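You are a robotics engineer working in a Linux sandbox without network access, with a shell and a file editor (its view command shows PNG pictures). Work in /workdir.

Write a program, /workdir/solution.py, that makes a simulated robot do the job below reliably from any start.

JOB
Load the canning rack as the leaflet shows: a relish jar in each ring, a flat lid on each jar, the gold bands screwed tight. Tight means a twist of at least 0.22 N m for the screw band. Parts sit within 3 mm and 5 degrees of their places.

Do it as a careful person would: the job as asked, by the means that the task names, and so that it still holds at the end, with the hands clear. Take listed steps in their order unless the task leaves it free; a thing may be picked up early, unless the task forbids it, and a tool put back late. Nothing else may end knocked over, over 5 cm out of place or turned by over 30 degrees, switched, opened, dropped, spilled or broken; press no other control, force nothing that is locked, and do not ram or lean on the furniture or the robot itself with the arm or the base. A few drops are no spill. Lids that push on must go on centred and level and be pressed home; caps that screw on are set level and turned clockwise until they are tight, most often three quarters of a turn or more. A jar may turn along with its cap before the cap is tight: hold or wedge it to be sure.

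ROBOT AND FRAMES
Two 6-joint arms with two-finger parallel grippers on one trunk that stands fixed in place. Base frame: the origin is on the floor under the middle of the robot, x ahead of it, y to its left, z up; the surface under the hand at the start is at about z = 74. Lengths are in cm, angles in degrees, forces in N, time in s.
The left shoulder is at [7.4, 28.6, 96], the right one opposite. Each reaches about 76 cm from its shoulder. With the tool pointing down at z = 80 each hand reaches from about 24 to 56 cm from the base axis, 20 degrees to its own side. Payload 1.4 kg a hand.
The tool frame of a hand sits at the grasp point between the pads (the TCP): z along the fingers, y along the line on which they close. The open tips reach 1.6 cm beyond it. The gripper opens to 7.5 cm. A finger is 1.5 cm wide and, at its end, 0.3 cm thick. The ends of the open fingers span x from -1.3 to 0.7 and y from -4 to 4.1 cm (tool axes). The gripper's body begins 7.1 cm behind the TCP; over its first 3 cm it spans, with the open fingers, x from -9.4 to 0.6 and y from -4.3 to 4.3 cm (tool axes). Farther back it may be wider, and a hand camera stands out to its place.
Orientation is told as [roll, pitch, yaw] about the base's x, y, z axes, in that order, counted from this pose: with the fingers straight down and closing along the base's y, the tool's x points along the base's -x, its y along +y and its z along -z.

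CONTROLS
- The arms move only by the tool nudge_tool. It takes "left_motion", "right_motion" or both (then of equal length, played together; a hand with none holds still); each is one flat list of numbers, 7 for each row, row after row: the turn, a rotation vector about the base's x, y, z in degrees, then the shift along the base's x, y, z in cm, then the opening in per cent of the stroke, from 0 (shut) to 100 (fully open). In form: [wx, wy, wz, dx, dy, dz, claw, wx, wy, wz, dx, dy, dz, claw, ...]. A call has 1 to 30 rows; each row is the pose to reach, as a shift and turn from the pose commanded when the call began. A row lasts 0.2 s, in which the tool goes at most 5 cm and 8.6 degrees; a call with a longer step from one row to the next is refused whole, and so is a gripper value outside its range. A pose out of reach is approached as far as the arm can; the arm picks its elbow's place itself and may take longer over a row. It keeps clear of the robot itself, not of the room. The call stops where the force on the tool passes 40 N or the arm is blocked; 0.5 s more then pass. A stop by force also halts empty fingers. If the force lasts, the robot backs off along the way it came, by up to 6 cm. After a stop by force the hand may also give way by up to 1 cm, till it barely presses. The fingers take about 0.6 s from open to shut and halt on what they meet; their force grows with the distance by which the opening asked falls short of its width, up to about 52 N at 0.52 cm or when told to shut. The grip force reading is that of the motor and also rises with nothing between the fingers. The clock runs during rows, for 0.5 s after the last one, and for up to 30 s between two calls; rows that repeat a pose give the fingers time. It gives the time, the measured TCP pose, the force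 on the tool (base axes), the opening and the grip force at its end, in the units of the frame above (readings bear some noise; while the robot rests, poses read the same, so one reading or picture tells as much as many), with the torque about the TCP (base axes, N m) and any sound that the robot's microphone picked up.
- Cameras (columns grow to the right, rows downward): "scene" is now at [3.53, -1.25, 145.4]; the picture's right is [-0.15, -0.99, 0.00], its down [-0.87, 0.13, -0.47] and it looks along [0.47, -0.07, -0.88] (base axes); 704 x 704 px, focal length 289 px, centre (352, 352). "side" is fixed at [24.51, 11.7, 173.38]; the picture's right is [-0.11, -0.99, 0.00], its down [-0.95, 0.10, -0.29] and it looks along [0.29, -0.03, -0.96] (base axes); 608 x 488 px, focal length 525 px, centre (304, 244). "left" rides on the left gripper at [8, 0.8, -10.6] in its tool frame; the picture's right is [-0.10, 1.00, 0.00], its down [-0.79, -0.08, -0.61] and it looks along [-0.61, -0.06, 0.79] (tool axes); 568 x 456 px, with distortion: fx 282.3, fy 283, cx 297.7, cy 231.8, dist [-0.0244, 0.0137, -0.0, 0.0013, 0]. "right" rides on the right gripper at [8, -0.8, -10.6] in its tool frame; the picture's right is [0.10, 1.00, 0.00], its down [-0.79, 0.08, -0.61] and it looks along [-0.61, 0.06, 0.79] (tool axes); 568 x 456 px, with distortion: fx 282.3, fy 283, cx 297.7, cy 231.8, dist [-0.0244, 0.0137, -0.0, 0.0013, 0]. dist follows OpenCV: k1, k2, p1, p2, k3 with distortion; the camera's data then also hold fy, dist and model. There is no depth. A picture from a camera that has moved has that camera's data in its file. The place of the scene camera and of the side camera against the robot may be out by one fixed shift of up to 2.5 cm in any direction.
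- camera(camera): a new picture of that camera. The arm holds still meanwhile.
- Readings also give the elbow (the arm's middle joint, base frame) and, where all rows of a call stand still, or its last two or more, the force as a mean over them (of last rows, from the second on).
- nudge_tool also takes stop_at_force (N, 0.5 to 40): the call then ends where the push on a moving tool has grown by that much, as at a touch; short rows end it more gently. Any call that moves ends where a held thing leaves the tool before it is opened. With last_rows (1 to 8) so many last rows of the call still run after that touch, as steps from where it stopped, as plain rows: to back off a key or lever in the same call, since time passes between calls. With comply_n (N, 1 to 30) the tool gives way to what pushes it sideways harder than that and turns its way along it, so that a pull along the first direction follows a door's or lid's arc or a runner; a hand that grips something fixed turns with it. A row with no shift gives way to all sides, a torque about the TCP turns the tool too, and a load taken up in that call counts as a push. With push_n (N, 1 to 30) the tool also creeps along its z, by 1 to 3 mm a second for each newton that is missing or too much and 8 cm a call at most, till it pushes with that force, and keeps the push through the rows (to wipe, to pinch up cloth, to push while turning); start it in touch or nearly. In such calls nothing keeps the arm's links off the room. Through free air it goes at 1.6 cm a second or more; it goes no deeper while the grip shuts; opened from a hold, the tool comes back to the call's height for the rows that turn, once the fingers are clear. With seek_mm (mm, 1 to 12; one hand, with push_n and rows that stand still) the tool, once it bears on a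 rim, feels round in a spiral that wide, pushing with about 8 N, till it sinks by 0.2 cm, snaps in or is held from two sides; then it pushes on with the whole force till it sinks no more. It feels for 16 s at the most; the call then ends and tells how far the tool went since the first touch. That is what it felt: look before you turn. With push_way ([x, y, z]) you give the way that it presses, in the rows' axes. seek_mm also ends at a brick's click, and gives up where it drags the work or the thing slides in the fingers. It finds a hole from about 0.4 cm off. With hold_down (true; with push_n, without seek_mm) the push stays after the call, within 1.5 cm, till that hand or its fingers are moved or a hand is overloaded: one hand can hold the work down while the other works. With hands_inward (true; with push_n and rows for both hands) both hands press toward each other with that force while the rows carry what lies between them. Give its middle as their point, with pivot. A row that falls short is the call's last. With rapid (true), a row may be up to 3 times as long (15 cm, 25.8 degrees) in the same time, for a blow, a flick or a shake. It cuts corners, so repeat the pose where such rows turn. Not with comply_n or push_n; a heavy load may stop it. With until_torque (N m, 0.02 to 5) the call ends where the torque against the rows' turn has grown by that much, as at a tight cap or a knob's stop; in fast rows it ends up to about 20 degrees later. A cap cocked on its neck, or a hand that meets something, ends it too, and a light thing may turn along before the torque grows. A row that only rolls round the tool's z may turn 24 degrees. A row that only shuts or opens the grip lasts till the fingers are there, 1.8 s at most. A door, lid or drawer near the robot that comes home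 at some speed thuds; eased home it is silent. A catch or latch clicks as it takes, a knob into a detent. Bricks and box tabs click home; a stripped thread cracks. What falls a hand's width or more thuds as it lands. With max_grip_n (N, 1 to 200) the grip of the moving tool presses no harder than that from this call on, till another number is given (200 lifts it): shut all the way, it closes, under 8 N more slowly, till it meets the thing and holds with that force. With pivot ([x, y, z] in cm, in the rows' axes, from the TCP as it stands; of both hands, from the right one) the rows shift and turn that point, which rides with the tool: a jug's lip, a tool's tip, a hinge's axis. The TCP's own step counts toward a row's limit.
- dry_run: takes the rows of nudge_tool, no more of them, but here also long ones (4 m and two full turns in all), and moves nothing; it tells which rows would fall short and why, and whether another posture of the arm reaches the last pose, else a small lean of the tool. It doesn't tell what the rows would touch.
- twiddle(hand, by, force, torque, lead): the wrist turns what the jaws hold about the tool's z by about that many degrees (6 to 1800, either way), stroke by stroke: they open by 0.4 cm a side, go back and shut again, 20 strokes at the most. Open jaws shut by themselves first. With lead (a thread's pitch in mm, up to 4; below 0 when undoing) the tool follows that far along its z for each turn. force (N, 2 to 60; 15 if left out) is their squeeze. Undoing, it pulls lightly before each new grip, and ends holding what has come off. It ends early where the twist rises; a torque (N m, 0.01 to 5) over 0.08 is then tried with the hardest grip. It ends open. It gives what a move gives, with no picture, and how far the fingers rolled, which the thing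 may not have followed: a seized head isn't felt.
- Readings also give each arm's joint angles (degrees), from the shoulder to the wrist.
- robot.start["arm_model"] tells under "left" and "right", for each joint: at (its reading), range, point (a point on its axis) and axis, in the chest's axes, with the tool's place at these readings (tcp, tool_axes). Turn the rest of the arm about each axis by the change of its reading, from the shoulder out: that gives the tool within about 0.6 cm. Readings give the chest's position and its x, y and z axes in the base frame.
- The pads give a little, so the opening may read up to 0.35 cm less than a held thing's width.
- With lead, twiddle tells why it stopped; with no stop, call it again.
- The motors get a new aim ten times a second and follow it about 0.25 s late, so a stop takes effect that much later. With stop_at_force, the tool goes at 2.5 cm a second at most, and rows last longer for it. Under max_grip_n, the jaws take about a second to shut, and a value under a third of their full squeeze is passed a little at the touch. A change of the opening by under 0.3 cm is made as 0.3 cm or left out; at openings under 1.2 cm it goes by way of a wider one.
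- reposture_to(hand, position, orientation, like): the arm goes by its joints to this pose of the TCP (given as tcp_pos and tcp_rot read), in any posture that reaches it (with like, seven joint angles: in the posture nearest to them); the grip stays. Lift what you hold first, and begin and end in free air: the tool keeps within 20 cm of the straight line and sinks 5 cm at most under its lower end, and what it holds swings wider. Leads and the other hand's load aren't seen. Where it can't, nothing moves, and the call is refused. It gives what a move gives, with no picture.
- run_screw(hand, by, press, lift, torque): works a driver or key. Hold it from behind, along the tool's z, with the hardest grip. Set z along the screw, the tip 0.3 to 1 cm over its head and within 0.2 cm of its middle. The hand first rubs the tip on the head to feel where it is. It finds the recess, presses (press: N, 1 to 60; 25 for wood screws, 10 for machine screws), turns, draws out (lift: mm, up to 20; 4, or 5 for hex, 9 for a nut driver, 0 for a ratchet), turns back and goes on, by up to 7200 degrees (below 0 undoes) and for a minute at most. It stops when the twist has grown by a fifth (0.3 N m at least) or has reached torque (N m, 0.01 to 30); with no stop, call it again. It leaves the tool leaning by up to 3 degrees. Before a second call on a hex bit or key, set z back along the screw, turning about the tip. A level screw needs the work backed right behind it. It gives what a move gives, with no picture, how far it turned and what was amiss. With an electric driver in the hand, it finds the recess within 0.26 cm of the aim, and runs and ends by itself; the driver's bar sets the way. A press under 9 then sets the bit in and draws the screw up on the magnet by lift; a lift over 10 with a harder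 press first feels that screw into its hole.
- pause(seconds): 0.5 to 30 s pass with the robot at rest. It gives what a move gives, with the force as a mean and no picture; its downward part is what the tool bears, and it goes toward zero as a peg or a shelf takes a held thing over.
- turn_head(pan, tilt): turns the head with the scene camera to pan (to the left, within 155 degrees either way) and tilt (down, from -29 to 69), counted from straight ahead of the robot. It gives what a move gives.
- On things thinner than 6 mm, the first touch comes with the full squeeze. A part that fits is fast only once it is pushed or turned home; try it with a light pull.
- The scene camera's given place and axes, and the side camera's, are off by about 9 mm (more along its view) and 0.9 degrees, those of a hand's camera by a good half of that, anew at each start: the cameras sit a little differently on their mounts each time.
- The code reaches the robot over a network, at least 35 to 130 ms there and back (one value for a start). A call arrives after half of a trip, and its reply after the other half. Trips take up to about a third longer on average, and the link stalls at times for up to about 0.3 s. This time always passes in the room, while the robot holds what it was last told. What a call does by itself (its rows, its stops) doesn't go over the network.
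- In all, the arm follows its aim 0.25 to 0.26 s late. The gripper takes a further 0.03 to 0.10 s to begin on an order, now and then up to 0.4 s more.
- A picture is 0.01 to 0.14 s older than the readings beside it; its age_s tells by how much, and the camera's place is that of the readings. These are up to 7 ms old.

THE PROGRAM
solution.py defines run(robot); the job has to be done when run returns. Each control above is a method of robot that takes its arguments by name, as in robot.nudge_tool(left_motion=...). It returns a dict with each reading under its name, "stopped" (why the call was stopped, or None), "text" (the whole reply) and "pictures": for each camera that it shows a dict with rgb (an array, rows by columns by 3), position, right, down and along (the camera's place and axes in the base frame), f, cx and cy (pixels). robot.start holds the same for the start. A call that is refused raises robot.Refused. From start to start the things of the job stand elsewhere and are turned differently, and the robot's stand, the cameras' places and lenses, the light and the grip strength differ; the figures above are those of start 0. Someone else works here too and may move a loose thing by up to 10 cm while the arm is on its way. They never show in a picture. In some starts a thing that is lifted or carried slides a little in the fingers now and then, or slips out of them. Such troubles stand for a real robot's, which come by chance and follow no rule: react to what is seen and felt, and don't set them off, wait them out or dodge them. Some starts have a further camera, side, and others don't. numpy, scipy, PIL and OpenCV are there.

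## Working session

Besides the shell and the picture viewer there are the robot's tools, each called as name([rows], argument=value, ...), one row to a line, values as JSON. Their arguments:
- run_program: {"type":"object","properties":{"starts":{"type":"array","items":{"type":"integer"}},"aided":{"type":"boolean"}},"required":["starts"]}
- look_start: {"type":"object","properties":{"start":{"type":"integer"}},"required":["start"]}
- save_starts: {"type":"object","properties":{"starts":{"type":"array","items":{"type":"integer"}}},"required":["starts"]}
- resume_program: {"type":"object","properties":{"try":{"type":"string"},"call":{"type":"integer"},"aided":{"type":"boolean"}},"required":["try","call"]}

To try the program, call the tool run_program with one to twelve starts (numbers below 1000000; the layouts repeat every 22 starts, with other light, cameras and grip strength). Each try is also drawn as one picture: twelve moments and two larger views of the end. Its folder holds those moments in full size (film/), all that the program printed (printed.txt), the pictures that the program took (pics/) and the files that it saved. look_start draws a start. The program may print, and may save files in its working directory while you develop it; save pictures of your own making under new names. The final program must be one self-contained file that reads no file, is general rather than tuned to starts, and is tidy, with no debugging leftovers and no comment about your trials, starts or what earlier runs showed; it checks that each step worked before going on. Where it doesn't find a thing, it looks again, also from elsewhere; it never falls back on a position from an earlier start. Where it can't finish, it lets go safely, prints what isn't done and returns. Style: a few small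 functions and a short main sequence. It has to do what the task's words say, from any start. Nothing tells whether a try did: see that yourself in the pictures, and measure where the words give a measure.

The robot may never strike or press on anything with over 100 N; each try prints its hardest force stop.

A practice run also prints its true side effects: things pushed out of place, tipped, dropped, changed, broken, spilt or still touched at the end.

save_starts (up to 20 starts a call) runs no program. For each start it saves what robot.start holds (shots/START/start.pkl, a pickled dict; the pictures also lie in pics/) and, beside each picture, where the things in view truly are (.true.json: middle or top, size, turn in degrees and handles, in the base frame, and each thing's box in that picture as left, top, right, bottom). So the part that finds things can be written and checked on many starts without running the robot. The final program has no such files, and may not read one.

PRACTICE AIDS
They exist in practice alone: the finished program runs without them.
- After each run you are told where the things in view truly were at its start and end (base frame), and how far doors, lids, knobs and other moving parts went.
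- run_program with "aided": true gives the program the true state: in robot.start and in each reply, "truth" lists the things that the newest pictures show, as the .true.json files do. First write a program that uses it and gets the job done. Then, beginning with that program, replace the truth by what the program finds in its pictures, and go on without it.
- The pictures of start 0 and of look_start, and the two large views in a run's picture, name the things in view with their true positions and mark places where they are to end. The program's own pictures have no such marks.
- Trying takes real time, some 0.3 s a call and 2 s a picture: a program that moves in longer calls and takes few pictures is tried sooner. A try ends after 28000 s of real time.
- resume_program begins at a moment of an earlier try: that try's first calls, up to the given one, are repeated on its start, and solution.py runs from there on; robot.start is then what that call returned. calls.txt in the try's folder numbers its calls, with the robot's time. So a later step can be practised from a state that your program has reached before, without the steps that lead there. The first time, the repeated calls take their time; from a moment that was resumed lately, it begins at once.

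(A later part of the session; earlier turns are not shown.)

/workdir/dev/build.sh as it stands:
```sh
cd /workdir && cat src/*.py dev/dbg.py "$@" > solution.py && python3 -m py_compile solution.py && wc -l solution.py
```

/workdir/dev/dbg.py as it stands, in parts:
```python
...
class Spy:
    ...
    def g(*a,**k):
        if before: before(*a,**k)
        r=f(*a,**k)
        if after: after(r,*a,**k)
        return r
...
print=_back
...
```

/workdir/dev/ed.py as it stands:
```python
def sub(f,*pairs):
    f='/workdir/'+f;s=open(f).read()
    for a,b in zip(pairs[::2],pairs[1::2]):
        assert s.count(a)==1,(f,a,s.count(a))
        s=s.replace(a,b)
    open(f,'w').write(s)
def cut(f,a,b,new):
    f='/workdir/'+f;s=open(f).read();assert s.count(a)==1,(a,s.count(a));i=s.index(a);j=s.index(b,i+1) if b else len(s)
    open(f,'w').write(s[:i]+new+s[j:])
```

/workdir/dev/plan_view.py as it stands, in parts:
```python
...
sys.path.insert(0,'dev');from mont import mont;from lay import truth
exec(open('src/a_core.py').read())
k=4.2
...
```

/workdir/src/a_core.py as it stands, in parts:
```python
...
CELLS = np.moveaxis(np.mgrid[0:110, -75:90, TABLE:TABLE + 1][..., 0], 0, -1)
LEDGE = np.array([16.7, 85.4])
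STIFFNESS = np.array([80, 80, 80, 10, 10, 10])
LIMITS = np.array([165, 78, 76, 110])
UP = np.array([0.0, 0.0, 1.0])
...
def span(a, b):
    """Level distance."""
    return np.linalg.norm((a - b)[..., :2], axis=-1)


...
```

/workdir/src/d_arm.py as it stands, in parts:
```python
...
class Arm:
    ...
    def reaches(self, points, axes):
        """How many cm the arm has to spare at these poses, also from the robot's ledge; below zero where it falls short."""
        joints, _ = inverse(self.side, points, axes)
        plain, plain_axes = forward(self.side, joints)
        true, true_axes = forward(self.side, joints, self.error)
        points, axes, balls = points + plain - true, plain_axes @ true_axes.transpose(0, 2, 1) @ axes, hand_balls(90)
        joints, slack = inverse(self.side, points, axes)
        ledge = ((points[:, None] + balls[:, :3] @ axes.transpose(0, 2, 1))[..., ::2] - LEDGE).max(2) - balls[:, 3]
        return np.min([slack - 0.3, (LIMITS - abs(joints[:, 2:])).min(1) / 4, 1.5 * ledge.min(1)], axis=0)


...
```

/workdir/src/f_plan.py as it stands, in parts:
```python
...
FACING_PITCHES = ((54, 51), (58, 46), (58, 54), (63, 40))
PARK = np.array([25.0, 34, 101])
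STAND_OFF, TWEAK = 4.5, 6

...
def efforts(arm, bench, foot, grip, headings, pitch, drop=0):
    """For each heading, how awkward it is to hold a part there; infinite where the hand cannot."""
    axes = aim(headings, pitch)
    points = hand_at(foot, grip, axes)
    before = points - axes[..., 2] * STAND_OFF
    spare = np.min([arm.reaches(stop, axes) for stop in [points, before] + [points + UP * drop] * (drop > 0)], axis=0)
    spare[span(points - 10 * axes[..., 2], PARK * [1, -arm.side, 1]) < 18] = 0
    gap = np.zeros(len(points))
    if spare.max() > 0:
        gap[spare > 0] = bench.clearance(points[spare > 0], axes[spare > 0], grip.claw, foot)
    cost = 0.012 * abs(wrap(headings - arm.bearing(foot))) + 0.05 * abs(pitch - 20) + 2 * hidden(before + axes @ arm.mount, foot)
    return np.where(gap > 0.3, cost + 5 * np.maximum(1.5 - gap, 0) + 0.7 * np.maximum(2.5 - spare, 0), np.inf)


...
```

```bash
cd /workdir; cat src/g_skills.py
```

```text
# ---------------------------------------------------------------- looking about

FIELD = grid(np.array([45.0, 10, 0]), 70, 0.45)


class Head:
    """The scene camera; its place is put right once the rack's is known."""

    def __init__(self, robot):
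        self.robot, self.error = robot, np.zeros(3)

    def look(self):
        view = View(self.robot.camera(camera="scene")["pictures"]["scene"])
        view.point = view.point + self.error
        return view

    def find_rack(self):
        for pan, tilt in ((0, 60), (25, 55), (-25, 55), (0, 45)):
            self.robot.turn_head(pan=pan, tilt=tilt)
            view = self.look()
            for centre in spot(view, "rack", FIELD[::3] + UP * PLATE, 1):
                return view, centre
        raise Trouble("the rack is not to be seen")


def park(arm, bench, aside=False):
    point, axes = (PARK - [0, 19, 0], aim(-90 * arm.side, 10)) if aside else (PARK, aim(0, 10))
    if span(arm.goal[0], point * [1, arm.side, 1]) > 3:
        travel(arm, bench, point * [1, arm.side, 1], axes)


def look_down(arm, bench, point, heading, pitch=20, height=19):
    """A picture of a point from a hand above it; from the side, if the point lies close to the robot's ledge."""
    heading = np.copysign(85, arm.bearing(point)) if point[0] < 29 and abs(heading) < 70 else heading
    axes = aim(heading, pitch)
    camera = point + spin(heading) @ [-height * np.tan(np.radians(pitch + 14)), 0, height]
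    travel(arm, bench, bench.nearest_free(arm, camera - axes @ arm.mount, axes), axes, rest=3)
    return arm.look()


def learn_arms(arms, bench):
    """Lets each hand view the rack from several sides and fits the arms to that; returns the rack's pose."""
    views = []
    for arm in arms:
        own, arm.sightings = [], []
        for swing, pitch, height in ((55, 15, 21), (0, 5, 25), (0, 35, 17), (-55, 15, 21), (-65, 45, 15)):
            own.append(look_down(arm, bench, bench.centre, arm.bearing(bench.centre) + swing * arm.side, pitch, height))
            seen = bench.sight(own[-1])
            if seen:
                arm.sightings.append((*own[-1].read, *seen))
                views.append((own[-1], seen))
        park(arm, bench)
        arm.find_mount(own)
    if min(len(arm.sightings) for arm in arms) < 3:
        raise Trouble("the hands do not see the rack")
    centre, yaw, misfits = calibrate(arms, bench.centre)
    if misfits.max() > 8:
        raise Trouble("the rack has moved")
    for view, seen in views:
        view.point, view.axes = centre + spin(yaw) @ seen[0], spin(yaw) @ seen[1]
    return centre, max((yaw, yaw + 90), key=lambda turn: sum(handle_marks(view, centre, turn) for view, _ in views))


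def note_parts(view, bench, cells):
    """Brings the list of loose parts up to date from a picture; returns those that it shows."""
    free = map_coordinates(bench.table, (cells - CELLS[0, 0]).T[:2], order=0) > -8
    for peg in bench.pegs:
        free |= span(cells, peg) < 13.5
    cells = cells[free & (span(cells, bench.centre) > 11)] * [1, 1, 0]
    blank(view, bench.centre, 11, 0)
    for ring in np.flatnonzero(bench.held):
        blank(view, bench.ring(ring), 3.5, 8.5)
    found = {}
    for kind, levels in (("band", [TABLE]), ("jar", [TABLE]), ("lid", [PEG, TABLE])):
        found[kind] = spot(view, kind, np.vstack([cells + UP * level for level in levels]), bench.wanted(kind))
        unseen = [foot for foot in bench.loose[kind] if all(span(foot, other) > 4.5 for other in found[kind])]
        bench.loose[kind] = (found[kind] + sorted(unseen, key=view.shows))[:bench.wanted(kind)]
    bench.map_room()
    return found


def survey(head, arms, bench, kind):
    """Looks for the loose parts from the head, then with a hand out of its view, then from the hands."""
    for aside in (None, *arms):
        for arm in arms:
            park(arm, bench, arm is aside)
        note_parts(head.look(), bench, FIELD[np.all([span(FIELD, ghost) > 3 for ghost in bench.ghosts + [FIELD[0]]], axis=0)])
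        if len(bench.loose[kind]) == bench.wanted(kind):
            break
    points = sorted(CELLS[::15, ::15][bench.table[::15, ::15] > 2], key=lambda point: span(point, bench.centre))
    for point in bench.pegs[:kind == "lid"] + points[:12]:
        if not bench.loose[kind]:
            arm, other = sorted(arms, key=lambda arm: span(point, arm.shoulder))
            park(other, bench)
            note_parts(look_down(arm, bench, point, arm.bearing(point), 15, 24), bench, grid(point, 20, 0.3))
    if not bench.loose[kind]:
        bench.ghosts = []
        raise Trouble(f"no loose {kind} is to be seen")


def refit(view, kind, guess, radius, doubt=0.25):
    foot, score = fit(view, kind, guess, radius, doubt)
    if score < SHARP[kind]:
        raise Trouble(f"the {kind} is not where it should be")
    return foot


# ---------------------------------------------------------------- picking up and putting down

def stand_off(plan, foot):
    axes = aim(plan.heading, plan.pitch)
    return hand_at(foot, plan.grip, axes) - axes[:, 2] * STAND_OFF, axes


def approach(plan, foot):
    """From standing off, moves the open jaws round a part."""
    axes = aim(plan.heading, plan.pitch)
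    plan.arm.follow([stand_off(plan, foot), (hand_at(foot, plan.grip, axes), axes)], speed=4, rest=2)
    plan.arm.settle()


def grasp(plan, foot):
    approach(plan, foot)
    shut(plan.arm, plan.grip)


def shut(arm, grip):
    arm.jaws(0, grip.force)
    if abs(arm.width - grip.width) > 0.4:
        raise Trouble(f"the {arm.name} hand has no proper hold (width {arm.width} cm)")


def let_go(arm, claw):
    arm.jaws(claw)
    arm.load = None
    arm.move(arm.goal[0] - arm.goal[1][:, 2] * STAND_OFF, speed=6, rest=3)


def find_again(bench, kind, foot, plan):
    """Looks at a loose part from close by; returns where it stands now, or None if it has gone."""
    arm = plan.arm
    arm.jaws(plan.grip.claw)
    found = note_parts(look_down(arm, bench, foot, plan.heading), bench, grid(foot, 16, 0.3))[kind]
    bench.loose[kind] = [other for other in bench.loose[kind] if other is not foot]
    for other in found:
        if span(other, foot) < 4.5:
            return other
    bench.ghosts.append(foot)


def pick_up(bench, kind, foot, plan):
    arm = plan.arm
    travel(arm, bench, *stand_off(plan, foot), rest=2)
    arm.settle(0.15)
    bench.loose[kind] = [other for other in bench.loose[kind] if other is not foot]
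    view = arm.look()
    foot = foot if hidden(view.point, foot) else refit(view, kind, foot, 1.5)
    grasp(plan, foot)
    point, axes = arm.goal
    arm.load = kind, (foot - point) @ axes, plan
    if kind == "lid" and foot[2] > PEG - 0.6:
        bench.pegs.append(foot)
    point = point + UP * 1.5 - axes[:, 2] * [1, 1, 0] * (kind == "jar")
    arm.follow([(point, axes), (np.maximum(point, [LEDGE[0] + 6, -np.inf, 0]), axes)], speed=5)


def set_down(arm, bench):
    """Stands what the hand holds on a free part of the table."""
    kind, held, plan = arm.load
    foot, heading = free_spot(bench, kind, plan)
    axes = aim(heading, plan.pitch)
    travel(arm, bench, foot + UP * 1.5 - axes @ held, axes)
    arm.settle(0.2)
    arm.rise(-1.6, speed=3, rest=2)
    let_go(arm, plan.grip.claw)
    bench.loose[kind].append(foot)


def find_load(arm, view):
    """Notes where the load sits in the hand, for it may have slid down between the fingers."""
    kind, held, plan = arm.load
    point, axes = view.tool
    guesses = point + axes @ held - np.outer(np.arange(0, SIZE[kind][1] / 3, 0.4), UP)
    guess, _ = max((fit(view, kind, guess, 0.5) for guess in guesses), key=lambda found: found[1])
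    arm.load = kind, (refit(view, kind, guess, 0.3) - point) @ axes, plan


def bring_over(arm, bench, ring, plan):
    """Holds the load over its ring and looks at both; returns where the load's foot is to go."""
    (kind, held, _), axes = arm.load, aim(plan.heading, plan.pitch)
    travel(arm, bench, bench.ring(ring) + UP * (SEAT[kind] + hover(kind, plan.pitch)) - axes @ held, axes, rest=2)
    arm.settle(0.15)
    view, before = arm.look(), bench.ring(ring)
    find_load(arm, view)
    if not bench.sight(view) and kind == "jar" or span(bench.ring(ring), before) > 2.5:
        raise Trouble("the rack is not where it should be")
    foot = bench.ring(ring)
    if kind != "jar":
        under = KINDS[KINDS.index(kind) - 1]
        foot[:2] = refit(view, under, foot + UP * SEAT[under], 1.5, 0.1)[:2]
    return foot + UP * SEAT[kind]


def lower(arm, foot, gap):
    """Lowers the load till it is exactly over foot, with a gap left."""
    point, axes = foot - arm.goal[1] @ arm.load[1], arm.goal[1]
    corner = max(gap, min(arm.goal[0][2] - point[2], 4))
    arm.follow([(point + UP * corner, axes), (point + UP * gap, axes)], speed=5, rest=2)
    arm.settle(0.04)


def line_up(arm, foot, gap):
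    """Brings a lid or band close over its jar and lines the two up by sight; returns where its foot is to go."""
    seat = UP * SEAT[arm.load[0]]
    for _ in range(4):
        lower(arm, foot, gap)
        view = arm.look()
        find_load(arm, view)
        foot = refit(view, "body", foot - seat, 0.8) + seat
        if span(foot, view.tool[0] + view.tool[1] @ arm.load[1]) < 0.12:
            break
    return foot


def lag(arm):
    return arm.pose[0][2] - arm.goal[0][2]


def seat_jar(arm, bench, ring, plan):
    for _ in range(3):
        lower(arm, bring_over(arm, bench, ring, plan), 3.7)
        arm.rise(-3.8, speed=3, rest=2)
        if lag(arm) < 0.8:
            return let_go(arm, BODY.claw)
    raise Trouble("the jar does not go into its ring")


def swing(arm, foot, grip, pitch, start, end, **options):
    """Turns the hand about the upright axis through foot."""
    headings = np.linspace(start, end, int(abs(end - start) / 6) + 2)
    arm.follow([(hand_at(foot, grip, axes), axes) for axes in aim(headings, pitch)], **options)


def seat_lid(arm, bench, ring, plan):
    """Lays the lid on its jar and, while it lies off centre, nudges it home between the fingers."""
    foot = line_up(arm, bring_over(arm, bench, ring, plan), 1.2)
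    arm.move(foot + UP * 0.75 - arm.goal[1] @ arm.load[1], speed=2, rest=2)
    let_go(arm, RIM.claw)
    headings = np.array(stroke(arm, bench, foot, plan.pitch) or [plan.heading])
    for _ in range(4):
        view = arm.look()
        foot = refit(view, "body", foot - UP * SEAT["lid"], 0.8) + UP * SEAT["lid"]
        offset = refit(view, "lid", foot, 1.3, 0.1) - foot
        if np.linalg.norm(offset[:2]) < 0.3:
            return
        plan = plan._replace(grip=RIM, heading=headings[np.argmax(abs(aim(headings, 0)[..., 1] @ offset))])
        travel(arm, bench, *stand_off(plan, foot))
        approach(plan, foot)
        arm.jaws(RIM.width / 0.075)
        let_go(arm, RIM.claw)


def start_band(arm, foot):
    """Lowers the band over the lid and the jar's neck; returns where its foot is to go."""
    for shift in (0, 0.15, -0.15):
        foot = line_up(arm, foot, 2.1)
        axes = arm.goal[1]
        arm.move(foot + spin(heading_of(axes)) @ [-shift, 0, 0.5] - axes @ arm.load[1], speed=2, rest=2, press=4)
        if lag(arm) < 0.4:
            return foot
    raise Trouble("the band does not go over the neck of its jar")


def seat_band(arm, bench, ring, plan):
    """Sets the band on its jar and runs it down the thread, stroke by stroke."""
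    start, end = plan.heading, stroke(arm, bench, bench.ring(ring) + UP * SEAT["band"], plan.pitch)[-1]
    foot = start_band(arm, bring_over(arm, bench, ring, plan))
    grip, arm.load = BAND._replace(pad=arm.load[1], height=0), None
    for turned in np.arange(0, 600, start - end):
        level = foot + UP * max(0.5 - turned / 900, 0)
        if turned:
            arm.jaws(BAND.claw)
            grip = BAND
            swing(arm, level, grip, plan.pitch, end, start, speed=15)
            arm.settle(0.1)
            shut(arm, grip)
        arm.move(hand_at(level, grip, arm.goal[1]), speed=2, press=5)
        swing(arm, level, grip, plan.pitch, start, end, speed=15, press=5)
        arm.move(arm.goal[0])
    let_go(arm, BAND.claw)
    refit(arm.look(), "band", foot, 0.8)


def load_next(head, arms, bench):
    """Takes the next part to its place on the rack, or nearer if it is out of easy reach."""
    kind = KINDS[min(bench.held)]
    if not bench.loose[kind]:
        survey(head, arms, bench, kind)
    reaches = [min(span(bench.ring(ring), arm.shoulder) for arm in arms) for ring in range(4)]
    if bench.held == [1, 1, 1, 1] and max(reaches) > 58 and span(bench.centre, bench.home[0]) < 3:
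        return slide_rack(arms, bench, *place_to_tighten(arms, bench, np.argmax(reaches)))
    index, plan, ring = next_move(arms, bench, kind)
    arm = plan.arm
    park(arms[arms[0] is arm], bench)
    foot = find_again(bench, kind, bench.loose[kind][index], plan)
    if foot is None:
        return
    plan, seat = plan_for(arm, bench, kind, foot, ring)
    pick_up(bench, kind, foot, plan)
    if seat is None:
        return set_down(arm, bench)
    {"jar": seat_jar, "lid": seat_lid, "band": seat_band}[kind](arm, bench, ring, seat)
    bench.held[ring] += 1


# ---------------------------------------------------------------- tightening

def take_hold(bench, ring, plan, height):
    """Looks at a ring's band from above, then grips its jar or the band."""
    arm = plan.arm
    arm.jaws(plan.grip.claw)
    top = bench.ring(ring) + UP * SEAT["band"]
    foot = refit(look_down(arm, bench, top, plan.heading, 30, 13), "band", top, 2) - UP * (SEAT["band"] - height)
    travel(arm, bench, *stand_off(plan, foot), rest=2)
    arm.settle(0.15)
    grasp(plan, foot)
    return foot


def tighten(bench, ring, hold, turn):
    """One hand holds the jar, gently enough to let it slip before the thread strips; the other turns the band."""
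    take_hold(bench, ring, hold, 0)
    start, end = turn.heading + TWEAK, turn.heading - TWEAK
    foot, firm = take_hold(bench, ring, turn._replace(heading=start), SEAT["band"]), 0
    for _ in range(45):
        before = turn.arm.twist
        swing(turn.arm, foot, TURN, turn.pitch, start, end, speed=2, rest=3)
        firm += turn.arm.twist - before > 0.35
        if firm == 2:
            break
        turn.arm.jaws(TURN.claw)
        swing(turn.arm, foot, TURN, turn.pitch, end, start, speed=4)
        shut(turn.arm, TURN)
    for plan in (turn, hold):
        let_go(plan.arm, plan.grip.claw)
    for plan in (turn, hold):
        park(plan.arm, bench)
    if firm < 2:
        raise Trouble("the band does not get tight")


def view_rack(arm, bench):
    """A picture of the rack from above, from which its pose is taken."""
    for swing in (0, 45, -45, 90):
        view = look_down(arm, bench, bench.centre, arm.bearing(bench.centre) + swing * arm.side, 12, 26)
        if bench.sight(view):
            return view
    raise Trouble("the rack is not where it should be")


def slide_rack(arms, bench, centre, yaw):
    """Slides the rack over the table by a handle, in as many holds as that takes."""
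    for _ in range(6):
        if span(centre, bench.centre) < 1.5 and abs(wrap(yaw - bench.yaw)) < 6:
            return
        plan, end, route = way_to_slide(arms, route_to(bench, centre, yaw))
        arm, facing = plan.arm, plan.heading - bench.yaw
        park(arms[arms[0] is arm], bench)
        arm.jaws(HANDLE.claw)
        view_rack(arm, bench)
        plan = plan._replace(heading=bench.yaw + facing)
        travel(arm, bench, *stand_off(plan, bench.handle(end)))
        arm.settle(0.2)
        grasp(plan, bench.handle(end))
        turns = [aim(stop.yaw + facing, plan.pitch) for stop in route]
        try:
            arm.follow([(hand_at(stop.handle(end), HANDLE, axes), axes) for stop, axes in zip(route, turns)][1:], speed=3, rest=2)
            arm.settle(0.6)
        finally:
            point, axes = arm.pose
            bench.yaw += wrap(heading_of(axes) - facing - bench.yaw)
            bench.centre = bench.centre + (point + axes @ HANDLE.pad - bench.handle(end)) * [1, 1, 0]
        arm.relax()
        let_go(arm, HANDLE.claw)
        view_rack(arm, bench)
        park(arm, bench)


def tighten_next(arms, bench):
    """Tightens the band that the hands get at best; if they get at none, slides the rack to where they do."""
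    ways = {ring: way_to_tighten(arms, bench, ring) for ring in range(4) if bench.held[ring] == 3}
    ring = min(ways, key=lambda ring: ways[ring][0].cost)
    if ways[ring][0].cost > 10:
        farthest = max(ways, key=lambda ring: sum(span(bench.ring(ring), arm.shoulder) for arm in arms))
        return slide_rack(arms, bench, *place_to_tighten(arms, bench, farthest))
    park(ways[ring][1].arm, bench)
    tighten(bench, ring, *ways[ring])
    bench.held[ring] = 4


# ---------------------------------------------------------------- the job

def prepare(head, arms):
    """Clears the view, finds the rack and learns the errors of the arms and the head."""
    for arm in arms:
        arm.move(PARK * [1, arm.side, 1], aim(0, 10), speed=18)
    centre, yaw = learn_arms(arms, Bench(*head.find_rack()))
    view, seen = head.find_rack()
    if span(centre, seen) > 7:
        raise Trouble("the rack has moved")
    head.error = centre - seen
    view.point += head.error
    return Bench(view, centre, yaw)


def centre_jar(arms, bench, ring, foot):
    """Grips a closed jar by its band and shifts it, by sight, to the middle of its ring."""
    plan = cheapest(ways_to_hold(arms, bench, foot, [BAND]).values())
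    arm = plan.arm
    park(arms[arms[0] is arm], bench)
    take_hold(bench, ring, plan, SEAT["band"])
    for _ in range(4):
        view = arm.look()
        if not bench.sight(view):
            break
        offset = (refit(view, "body", bench.ring(ring), 0.6, 0.05) - bench.ring(ring)) * [1, 1, 0]
        if np.linalg.norm(offset) < 0.08:
            break
        arm.goal = view.tool[0] - offset, arm.goal[1]
        arm.settle(0.04)
    let_go(arm, BAND.claw)


def nearest_arm(arms, bench):
    """The arm that is nearer to the rack, with the other one parked."""
    arm, other = sorted(arms, key=lambda arm: span(bench.centre, arm.shoulder))
    park(other, bench)
    return arm


def centre_jars(arms, bench):
    """Sees to it that each jar stands in the middle of its ring."""
    for _ in range(3):
        view = view_rack(nearest_arm(arms, bench), bench)
        places = [bench.ring(ring) + UP * SEAT["band"] for ring in range(4)]
        astray = [ring for ring in range(4) if span(refit(view, "band", places[ring], 0.6, 0.03), places[ring]) > 0.19]
        if not astray:
            return
        for ring in astray:
            centre_jar(arms, bench, ring, places[ring])


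def recover(head, arms, bench):
    """After trouble: puts down what is held, takes the hands away and sees how things stand."""
    for arm in sorted(arms, key=lambda arm: -arm.pose[0][2]):
        arm.relax()
        if arm.load and arm.width > 4:
            arm.hop()
            set_down(arm, bench)
        elif span(arm.goal[0], PARK * [1, arm.side, 1]) > 3:
            arm.jaws(min(arm.width / 0.075 + 25, 94))
            arm.load = None
            arm.hop()
        park(arm, bench)
    view = view_rack(nearest_arm(arms, bench), bench)
    for ring in range(4):
        places = [grid(bench.ring(ring) + UP * SEAT[kind], 0.8, 0.2) for kind in KINDS]
        shown = [likeness(view, kind, centres).max() > SHOWN[kind] for kind, centres in zip(KINDS, places)]
        stage = max((i + 1 for i in range(3) if shown[i]), default=0)
        bench.held[ring] = 4 if (stage, bench.held[ring]) == (3, 4) else stage
    if min(bench.held) < 3:
        survey(head, arms, bench, KINDS[min(bench.held)])


def work(head, arms, bench):
    """Does what is left of the job."""
    for _ in range(30):
        if min(bench.held) < 3:
            load_next(head, arms, bench)
        elif min(bench.held) < 4:
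            tighten_next(arms, bench)
    if min(bench.held) < 4:
        raise Trouble("the work makes no headway")
    home, bench.home = bench.home, None
    if home and (span(home[0], bench.centre) > 3 or abs(wrap(home[1] - bench.yaw)) > 15):
        slide_rack(arms, bench, *home)
    centre_jars(arms, bench)
    for arm in arms:
        park(arm, bench)


def run(robot):
    head, arms, bench = Head(robot), [Arm(robot, name) for name in SIDE], None
    for _ in range(12):
        try:
            if bench:
                recover(head, arms, bench)
            bench = bench or prepare(head, arms)
            return work(head, arms, bench)
        except (Trouble, robot.Refused) as trouble:
            print(trouble)
```

```bash
cd /workdir; cat dev/dbg.py; cat src/c_rack.py; nproc; free -g
```

```text
import pickle, traceback, sys, time
np.set_printoptions(precision=2,suppress=True,linewidth=200)
_f=open('out.txt','w');LOG=[];TRUTH=[];CLOCK=[0,0];KNOWN={};STATE={}
NAMES={'jar':'relish jar','lid':'flat lid','band':'screw band','rack':'canning rack'}
def log(*a): _print(f'{CLOCK[1]}',*a,file=_f,flush=True)
_print=print
class Spy:
    def __init__(s,robot): s.r=robot;s.start=robot.start;s.Refused=robot.Refused
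    def __getattr__(s,n):
        def call(**k):
            r=getattr(s.r,n)(**k);CLOCK[1]+=1
            if 'time_s' in r: CLOCK[0]=r['time_s']
            if 'truth' in r and r['truth']: TRUTH[:]=r['truth']
            extra=[l for l in r['text'].split('\n') if l and not l.startswith(('left_','right_','time_s','chest','head')) and 'joints allow' not in l and not('leant on' in l and STATE.update(leant=STATE.get('leant',0)+1)or STATE.get('leant',0)>4 and 'leant on' in l)]
            if n=='nudge_tool' and (r['stopped'] or extra): log('   !!',r['stopped'],*extra)
            return r
        return call
def keep(view,tag,**kw):
    d={k:v for k,v in view.__dict__.items() if k not in('marks','rgb','logs','edges')};d['rgb']=cv2.imencode('.png',view.rgb.astype(np.uint8))[1].tobytes()
    view.index=len(LOG);LOG.append(dict(tag=tag,view=d,truth=list(TRUTH),call=CLOCK[1],fits=[],**kw))
def dump():
    if sys.exc_info()[0]: traceback.print_exc(file=_f)
    pickle.dump(LOG,open('log.pkl','wb'));pickle.dump(STATE.get('lags'),open('lags.pkl','wb'))
def true_of(kind,p,T=None):
    T=[t for t in (TRUTH if T is None else T) if t['name']==NAMES[kind]]
    if not T: return None
    t=dict(min(T,key=lambda t:np.linalg.norm(np.array(t['centre'])-UP*SIZE[kind][1]/2-p)));t['foot']=np.array(t['centre'])-UP*({'jar':3.9,'lid':.15,'band':.7,'rack':1.8}[kind]);return t
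def ps(p): return f'{p.arm.name[0]}{"N" if p.grip is NECK else ""} p{p.pitch} h{p.heading:.0f} c{p.cost:.1f}' if p else None
def stack(ring):
    b=STATE['bench'];r=true_of('rack',UP);o=''
    if not r: return 'no rack'
    y=b.yaw+wrap(r['yaw']-b.yaw,90);c=r['foot']+spin(y+90*ring)@RING;base=c
    for k in KINDS:
        t=true_of(k,c+UP*SEAT[k])
        if t and span(t['foot'],c)<4: o+=f" {k} {t['foot']-base*[1,1,0]-UP*(PLATE+SEAT[k])} y{t['yaw']:.0f} t{t['tilt']}";base=t['foot'] if k=='jar' else base
    return o+f" rack {r['foot'][:2]} {r['yaw']:.0f}"
def hook(name,before=None,after=None,cls=None):
    f=getattr(cls,name) if cls else globals()[name]
    def g(*a,**k):
        if before: before(*a,**k)
        r=f(*a,**k)
        if after: after(r,*a,**k)
        return r
    setattr(cls,name,g) if cls else globals().__setitem__(name,g)
def caller2(): return [f.name for f in traceback.extract_stack() if f.name not in('g','caller2','_fit','<genexpr>')][-1]
def caller():
    return '/'.join([f.name for f in traceback.extract_stack() if f.name not in('g','caller','<lambda>','look','look_down','run','<listcomp>','<module>','load_next')][-1:])
hook('look',after=lambda v,a:keep(v,caller(),arm=a.name,load=a.load and a.load[:2],rack=STATE.get('bench') and (STATE['bench'].centre,STATE['bench'].yaw,list(STATE['bench'].held))),cls=Arm)
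hook('look',after=lambda v,a:keep(v,'scene'),cls=Head)
def _fit(r,view,kind,guess,radius,doubt=.3):
    if hasattr(view,'index'): LOG[view.index]['fits'].append((kind,guess,radius,doubt,*r))
    if (doubt!=.03 or radius!=.8):
        t=true_of(kind.replace('body','jar'),r[0]);caller2()!='find_load' and log(f'   fit#{view.index} {kind} moved {r[0]-guess} s{r[1]:.2f}',(f"err {r[0]-t['foot']} t{t['tilt']}" if t else ''))
hook('fit',after=_fit)
def _sight(r,b,v):
    t=true_of('rack',UP);'bench' in STATE and log(f'   sight#{v.index}',bool(r),(f"err {b.centre-t['foot']} {wrap(b.yaw-t['yaw'],180):.1f}" if t else ''))
hook('sight',after=_sight,cls=Bench)
def _note(r,v,b,c):
    o='';STATE['notes']=STATE.get('notes',0)+1
    if STATE['notes']>MAX_NOTES: raise SystemError('too many looks')
    for k in KINDS:
        for f in r[k]:
            t=true_of(k,f);o+=f' {k[0]}({f[0]:.0f},{f[1]:.0f})'+(f"{span(f,t['foot']):.1f}" if t else '?')
    log(f' note#{v.index}',o,[len(b.loose[k]) for k in KINDS])
hook('note_parts',after=_note)
hook('calibrate',after=lambda r,arms,c:log('cal',r[0],round(r[1]),r[2],*[a.mount for a in arms]))
def _prep(b,h,arms):
    STATE.update(bench=b,head=h,arms=arms);t=true_of('rack',UP);log('bench',b.centre,round(b.yaw),'head',h.error,t and (t['foot'],t['yaw']))
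hook('prepare',after=_prep)
hook('next_move',after=lambda r,arms,b,k:log('NEXT',k,b.loose[k][r[0]],ps(r[1]),'ring',r[2]))
hook('plan_for',after=lambda r,*a:log(' plan',ps(r[0]),'->',ps(r[1])))
hook('shut',after=lambda r,a,g:log(f'   shut w{a.width} trim{a.trim[:3]}'))
hook('bring_over',after=lambda r,a,b,ring,ax:(STATE.update(ring=ring),log('   over: held',a.load[1],'target-ring',r-b.ring(ring))))
hook('lower',after=lambda r,a,f,g:a.load[0]=='jar' and log('   low',stack(STATE['ring'])))
for n in('seat_jar','seat_lid','seat_band'): hook(n,after=lambda r,a,b,ring,p:log(' SEATED',stack(ring)))
hook('swing',after=lambda r,a,f,g,p,s,e,**k:s>e and log(f'   swing {s-e:.0f} miss {a.pose[0]-a.goal[0]} {rotvec(a.pose[1]@a.goal[1].T)} tw{a.twist}',stack(STATE['ring'])))
hook('tighten',before=lambda b,ring,h,t:(STATE.update(ring=ring),log('TIGHTEN',ring,ps(h),ps(t))),after=lambda r,b,ring,h,t:log(' TIGHT',stack(ring)))
hook('take_hold',after=lambda r,b,ring,p,h:log(f'   hold tw{p.arm.twist}',stack(ring)))
hook('way_to_slide',after=lambda r,arms,route:log('SLIDE',ps(r[0]),r[1],route[0].centre,round(route[0].yaw),'->',r[2][-1].centre,round(r[2][-1].yaw)))
hook('start_band',after=lambda r,a,f:log(f'   started lag{lag(a):.2f}',stack(STATE['ring'])))
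hook('line_up',before=lambda a,f,g:log(f'   line_up lag{lag(a):.2f}'),after=lambda r,a,f,g:log('   lined',stack(STATE['ring'])))
hook('centre_jar',before=lambda arms,b,ring,f:log('CENTRE',ring,stack(ring)),after=lambda r,arms,b,ring,f:log('  centred',stack(ring)))
hook('view_rack',after=lambda v,a,b:log('  rings',b.held,*[np.array([likeness(v,k,grid(b.ring(i)+UP*SEAT[k],.8,.2)).max() for k in KINDS]) for i in range(4)]))
hook('recover',after=lambda r,h,a,b:log('RECOVERED',b.held))
hook('free_spot',after=lambda r,*a:log(' SETDOWN',*r))
def _follow(r,a,path,**k):
    m=a.pose[0]-a.goal[0];STATE.setdefault('lags',[]).append((a.name,a.load and a.load[0],a.goal[0],m,a.trim.copy(),k,a.reply[a.name+'_wrist_force']))
    if np.linalg.norm(m)>1.5: log('   lag',m,a.load and a.load[0],k)
hook('follow',after=_follow,cls=Arm)
def _back(*a):
    log('TROUBLE',sys.exc_info()[1],'@',[f.name for f in traceback.extract_tb(sys.exc_info()[2]) if f.name!='g'][1:]);STATE['n']=STATE.get('n',0)+1
    if STATE['n']>MAX_TROUBLE: raise SystemError('too much trouble')
print=_back
MAX_TROUBLE=4;MAX_NOTES=50;SAVED={}
def _save(*a):
    h,arms,b=STATE['head'],STATE['arms'],STATE['bench']
    SAVED[CLOCK[1]]=pickle.dumps((h.error,[{k:v for k,v in a.__dict__.items() if k not in('robot','reply','sightings','load')} for a in arms],b.__dict__));pickle.dump(SAVED,open('states.pkl','wb'));log('STEP',b.held)
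hook('load_next',before=_save);hook('centre_jars',before=_save);hook('tighten_next',before=_save)
_run=run
def run(robot):
    t0=time.time()
    try:
        robot=Spy(robot);_run(robot)
    except Exception: traceback.print_exc(file=_f)
    finally:
        try:
            if 'head' in STATE:
                STATE['head'].look()
                for i in range(4): log('END',i,STATE['bench'].held[i],stack(i))
        finally: log('real',round(time.time()-t0));dump()


# ---------------------------------------------------------------- the rack and the fingers as landmarks

def largest_blob(mask):
    _, labels, stats, _ = cv2.connectedComponentsWithStats(mask.astype(np.uint8))
    return np.nonzero(labels == 1 + np.argmax(stats[1:, 4]))


def finger_apexes(red):
    """Pixels of the two open fingertips, dark against a bright background."""
    red = cv2.GaussianBlur(red, (0, 0), 0.7)
    apexes = []
    for left, lean in ((170, 0.35), (320, -0.45)):
        area = red[150:300, left:left + 120]
        level = 0.65 * np.percentile(area[-30:], 20) + 0.35 * np.median(area[:50])
        v, u = largest_blob(cv2.morphologyEx((area < level).astype(np.uint8), cv2.MORPH_OPEN, np.ones((3, 3))))
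        top = np.argmin(v - lean * u)
        u, v = u[top] + left, v[top] + 150
        zoom = cv2.resize(red[v - 8:v + 9, u - 8:u + 9], None, fx=8, fy=8, interpolation=cv2.INTER_CUBIC)
        b, a = largest_blob(zoom < np.percentile(zoom, [8, 60]).mean())
        end = b - lean * a < (b - lean * a).min() + 16
        apexes.append([u - 8.5 + (a[end].mean() + 0.5) / 8, v - 8.5 + (b[end].mean() + 0.5) / 8])
    return np.array(apexes)


def dark_dots(view):
    grey = cv2.GaussianBlur(view.rgb.mean(2), (0, 0), 0.6)
    paper = cv2.morphologyEx(grey, cv2.MORPH_CLOSE, cv2.getStructuringElement(cv2.MORPH_ELLIPSE, (17, 17)))
    _, _, stats, centres = cv2.connectedComponentsWithStats((grey < 0.55 * paper).astype(np.uint8))
    width, height, area = stats[:, 2:].T
    round_ = (area > 0.45 * width * height) & (np.maximum(width, height) < 2.8 * np.minimum(width, height))
    return centres[(area >= 4) & (area < 260) & round_]


def index_dots(flat):
    """Whole lattice indices of the plate's dots, grown outward from a regular patch."""
    gaps, near = cKDTree(flat).query(flat, 5)
    pitch = np.median(gaps[:, 1:3])
    steps = (flat[near[:, 1:]] - flat[:, None]) @ [1, 1j]
    regular = abs(abs(steps) / pitch - 1) < 0.15
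    turn = np.angle((steps[regular] ** 4).sum()) / 4
    seeds = flat[regular.all(1)]
    if not len(seeds) or not 0.7 < pitch / DOT_PITCH < 1.4:
        return None
    seed = seeds[np.argmin(np.linalg.norm(seeds - seeds.mean(0), axis=1))]
    index = (flat - seed) @ spin(np.degrees(turn))[:2, :2] / pitch
    for radius, slack in ((2.3, 0.25), (3.5, 0.25), (5, 0.2), (7, 0.2), (10, 0.15), (20, 0.13), (20, 0.13)):
        whole = np.round(index)
        keep = (np.linalg.norm(index - whole, axis=1) < slack) & (np.linalg.norm(whole, axis=1) < radius)
        warp = cv2.findHomography(flat[keep], whole[keep])[0] if keep.sum() > 5 else None
        if warp is None:
            return None
        index = cv2.perspectiveTransform(flat[None], warp)[0]
    return whole, keep, seed, np.degrees(turn)


def fit_camera(view, points, pixels):
    point, axes = view.point, view.axes

    def misses(change):
        view.point, view.axes = point + change[:3], rot(change[3:]) @ axes
        return (view.project(points) - pixels).ravel()

    return np.median(abs(misses(least_squares(misses, np.zeros(6), loss="soft_l1", f_scale=0.5).x)))


def sight_rack(view, centre, yaw):
    """The camera's pose in the frame of the rack, from the dots and the rim of its plate, or None."""
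    pixels = dark_dots(view)
    flat = view.on_level(pixels, PLATE)[:, :2]
    near = np.linalg.norm(flat - centre[:2], axis=1) < 16
    lattice = index_dots(flat[near]) if near.sum() > 25 else None
    if lattice is None or lattice[1].sum() < 25:
        return None
    whole, keep, seed, turn = lattice
    frame = spin(yaw + wrap(turn - yaw, 90))
    dots = np.c_[whole[keep] * DOT_PITCH, np.zeros(keep.sum())] @ spin(turn).T @ frame
    local = copy.copy(view)
    local.point, local.axes = (view.point - [*seed, PLATE]) @ frame, frame.T @ view.axes
    fit_camera(local, dots, pixels[near][keep])
    red, blue = view.rgb[..., 0], view.rgb[..., 2]
    warmth = np.where(red > 60, (red - blue) / (red + blue + 20), np.nan)
    middles = (np.mgrid[-7:8, -7:8, 0:1].reshape(3, -1).T + np.round(dots.mean(0) / DOT_PITCH)) * DOT_PITCH
    inner, outer = (local.sample(warmth, middles[:, None] + circle(90) * radius) for radius in (10.5, 11.3))
    stray = (np.linalg.norm(dots - middles[:, None], axis=2) > 11).sum(1)
    foreseen = span(middles, local.point + local.axes @ view.axes.T @ (centre - view.point)) < 0.7
    middle = middles[np.argmax(np.nansum(np.clip(outer - inner, -0.2, 0.2), axis=1) - 0.2 * stray + 1.5 * foreseen)]
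    local.point = local.point - middle
    inside = np.linalg.norm(dots - middle, axis=1) < 10
    if inside.sum() < 20 or fit_camera(local, (dots - middle)[inside], pixels[near][keep][inside]) > 0.6:
        return None
    return local.point, local.axes


def handle_marks(view, centre, yaw):
    """How clearly a picture shows the bars of the handles toward yaw and opposite it, grey against the wood."""
    warmth = np.log(view.rgb[..., 0] + 8) - np.log(view.rgb[..., 2] + 8)
    bars = centre + np.array([[(x, y, 4.3) for y in np.linspace(-2, 2, 12)] for x in (11.25, -11.25)]) @ spin(yaw).T
    across = np.cross(spin(yaw)[:, 1], bars - view.point)
    across /= np.linalg.norm(across, axis=-1, keepdims=True)
    bar, *sides = (view.sample(warmth, bars + across * shift) for shift in (0, 0.45, -0.45))
    return np.nansum(np.clip(np.minimum(*sides) - bar, 0, 1))
2
               total        used        free      shared  buff/cache   available
Mem:               3           0           3           0           0           3
Swap:              0           0           0
```

```bash
cd /workdir; ls runs | tail -15; ls runs/029_start47; tail -5 runs/029_start47/calls.txt | cut -c1-300; cat runs/029_start47/printed.txt | tail -20 | cut -c1-300; grep -h "other arm\|itself\|would meet" runs/*/out.txt | sort | uniq -c | sort -rn | head
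```

```text
026_start6
026_start7
026_start9
027_start0
028_start7
029_start44
029_start45
029_start46
029_start47
029_start48
029_start49
029_start50
029_start51
029_start53
029_start55
calls.txt
film
film.png
out.txt
pics
printed.txt
solution.py
16 29.7 s nudge_tool
17 29.8 s camera
18 33.1 s nudge_tool
19 33.1 s camera
20 34.6 s nudge_tool
Traceback (most recent call last):
  File "solution.py", line 1497, in run
    finally: log('real',round(time.time()-t0));dump()
             ~~~^^^^^^^^^^^^^^^^^^^^^^^^^^^^^^
  File "solution.py", line 1392, in log
    def log(*a): print(f'{CLOCK[1]}',*a,file=_f,flush=True)
                 ~~~~~^^^^^^^^^^^^^^^^^^^^^^^^^^^^^^^^^^^^^
TypeError: _back() got an unexpected keyword argument 'file'
      1 right hand would fall short: row 2 (row 2: the arm would meet the other arm; short by 7.1 cm and 0.0 degrees; another posture of the arm reaches the last pose)
      1 right hand would fall short: row 2 (row 2: the arm would meet the other arm; short by 5.5 cm and 0.0 degrees; another posture of the arm reaches the last pose)
      1 right hand would fall short: row 2 (row 2: the arm would meet the other arm; short by 5.1 cm and 0.0 degrees; another posture of the arm reaches the last pose)
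      1 right hand would fall short: row 2 (row 2: the arm would meet the other arm; short by 3.3 cm and 0.0 degrees; another posture of the arm reaches the last pose)
      1 right hand would fall short: row 2 (row 2: the arm would meet the other arm; short by 3.1 cm and 0.0 degrees; another posture of the arm reaches the last pose)
      1 right hand would fall short: row 2 (row 2: the arm would meet the other arm; short by 2.4 cm and 0.0 degrees; another posture of the arm reaches the last pose)
      1 right hand would fall short: row 2 (row 2: the arm would meet the other arm; short by 0.8 cm and 0.0 degrees; another posture of the arm reaches the last pose)
      1 right hand would fall short: row 1, 2 (row 1: the arm would meet the other arm; short by 2.4 cm and 1.0 degrees; another posture of the arm reaches the last pose)
      1 90 30 30 left hand would fall short: row 2 (row 2: the arm would meet the other arm; short by 3.7 cm and 0.0 degrees; another posture of the arm reaches the last pose)
      1 75 30 30 left hand would fall short: row 2 (row 2: the arm would meet the other arm; short by 4.0 cm and 0.0 degrees; another posture of the arm reaches the last pose)
```

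```bash
cd /workdir/dev; python3 - <<'E'
from ed import *
sub('src/f_plan.py', "    spare[span(points - 10 * axes[..., 2], PARK * [1, -arm.side, 1]) < 18] = 0\n", "",
    "PARK = np.array([25.0, 34, 101])\n", "")
sub('src/a_core.py', "LEDGE = np.array([16.7, 85.4])\n", "LEDGE = np.array([16.7, 85.4])\nPARK = np.array([25.0, 34, 101])\n")
sub('src/d_arm.py', '''"""How many cm the arm has to spare at these poses, also from the robot's ledge; below zero where it falls short."""''',
 '''"""How many cm the arm has to spare at these poses, also from the robot's ledge and the other, parked, hand."""''',
 "        return np.min([slack - 0.3, (LIMITS - abs(joints[:, 2:])).min(1) / 4, 1.5 * ledge.min(1)], axis=0)",
 "        other = span(points - 10 * axes[..., 2], PARK * [1, -self.side, 1]) - 17\n        return np.min([slack - 0.3, (LIMITS - abs(joints[:, 2:])).min(1) / 4, 1.5 * ledge.min(1), other], axis=0)")
E
cd ..; sh dev/build.sh; python3 -c "import solution"; cat dev/sim.py | head -40
```

```text
1497 solution.py
from data import *
import time
globals().update(src())
NAMES={'jar':'relish jar','lid':'flat lid','band':'screw band','rack':'canning rack'}
class Rob: pass
def bench_of(s,r):
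    c=np.array([*r['centre'][:2],PLATE]);fs=sorted(glob.glob(f'/workdir/runs/*_start{s}/log.pkl'));fs=[f for f in fs if f.split('/')[-2]>='016']
    v=views(fs[0].split('/')[-2],View)[0]['view'] if fs else View(pickle.load(open(f'/workdir/shots/{s}/start.pkl','rb'))['pictures']['scene'])
    v.point=v.point+c-(lambda C:C[presence(v,'rack',C).argmax()])(grid(c,8,.5));b=Bench(v,c,r['yaw'])
    if not fs: b.paper[:]=b.standing[:]=False;b.paper[0,0]=b.standing[0,0]=True
    return b
def setup(s):
    r=Rob();r.start=pickle.load(open(f'/workdir/shots/{s}/start.pkl','rb'));arms=[Arm(r,'left'),Arm(r,'right')]
    T=truth(s)+(truth(s+22) if s<18 else []);r=[t for t in T if t['name']=='canning rack'][0];b=bench_of(s,r)
    for t in T:
        for k in KINDS:
            f=np.array(t['centre'])-UP*SIZE[k][1]/2
            if t['name']==NAMES[k] and all(np.linalg.norm(f-g)>2 for g in b.loose[k]) and t['tilt']<10: b.loose[k].append(f)
        if t['name']=='canning rack': b.centre=np.array([*t['centre'][:2],PLATE]);b.yaw=t['yaw']
    b.pegs=list(b.loose['lid']);b.map_room()
    return arms,b
def ps(p): return f'{p.arm.name[0]}{"N" if p.grip is NECK else ""} p{p.pitch} h{p.heading:.0f} c{p.cost:.1f}'
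if __name__=='__main__':
  for s in map(int,sys.argv[1:]):
    arms,b=setup(s);t0=time.time();print('==',s,[len(v) for v in b.loose.values()]);pegs=b.pegs;b.pegs=[]
    for kind in KINDS:
        out=''
        reaches = [min(span(b.ring(ring), arm.shoulder) for arm in arms) for ring in range(4)]
        if kind=='lid' and max(reaches)>58:
            try: p,end,R=way_to_slide(arms,route_to(b,*place_to_tighten(arms,b,np.argmax(reaches))));b=R[-1];out+=f'[{ps(p)} {R[0].centre[:2]} -> {b.centre[:2]},{b.yaw-R[0].yaw:.0f}] '
            except Trouble as e: out+=str(e)
        for _ in range(8):
            if not b.loose[kind]: break
            try:
                i,p,ring=next_move(arms,b,kind)
                f=b.loose[kind].pop(i);p,q=plan_for(p.arm,b,kind,f,ring)
                if kind=='lid': b.pegs.append(f)
                if q is None:
                    p.arm.goal=f,None;spot,h=free_spot(b,kind,p);b.loose[kind].append(spot);out+=f'RELAY {ps(p)} {f[:2]}->{spot[:2]} | '
                else:
```

```bash
cd /workdir; cat > dev/lint.py <<'E'
import dis,builtins,types,sys,glob,re
src=''.join(open(f).read() for f in sorted(glob.glob('/workdir/src/*.py')))
code=compile(src,'src','exec');g={};exec(code,g)
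used=set()
def walk(c):
    for i in dis.get_instructions(c):
        if i.opname in('LOAD_GLOBAL','LOAD_NAME'):
            used.add(i.argval)
            if i.opname=='LOAD_GLOBAL' and i.argval not in g and not hasattr(builtins,i.argval): print('undefined',i.argval,'in',c.co_name)
    for k in c.co_consts:
        if isinstance(k,types.CodeType): walk(k)
walk(code)
print('unused',[n for n in g if n not in used and not n.startswith('__')])
import ast,inspect
T=ast.parse(src)
for n in ast.walk(T):
    if isinstance(n,ast.Call) and isinstance(n.func,ast.Name) and isinstance(g.get(n.func.id),types.FunctionType) and not any(isinstance(a,ast.Starred) for a in n.args):
        try: inspect.signature(g[n.func.id]).bind(*n.args,**{k.arg:1 for k in n.keywords if k.arg})
        except TypeError as e: print('call',n.func.id,n.lineno,e)
attrs={n.attr for n in ast.walk(T) if isinstance(n,ast.Attribute)}
for cls in('Arm','Bench','View','Head'):
    print(cls,'unused',[m for m in vars(g[cls]) if not m.startswith('__') and m not in attrs])
print('long',[i+1 for i,l in enumerate(src.split('\n')) if len(l)>130])
E
python3 dev/lint.py
```

```text
unused ['run']
Arm unused []
Bench unused []
View unused []
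Head unused []
long [517, 879]
```

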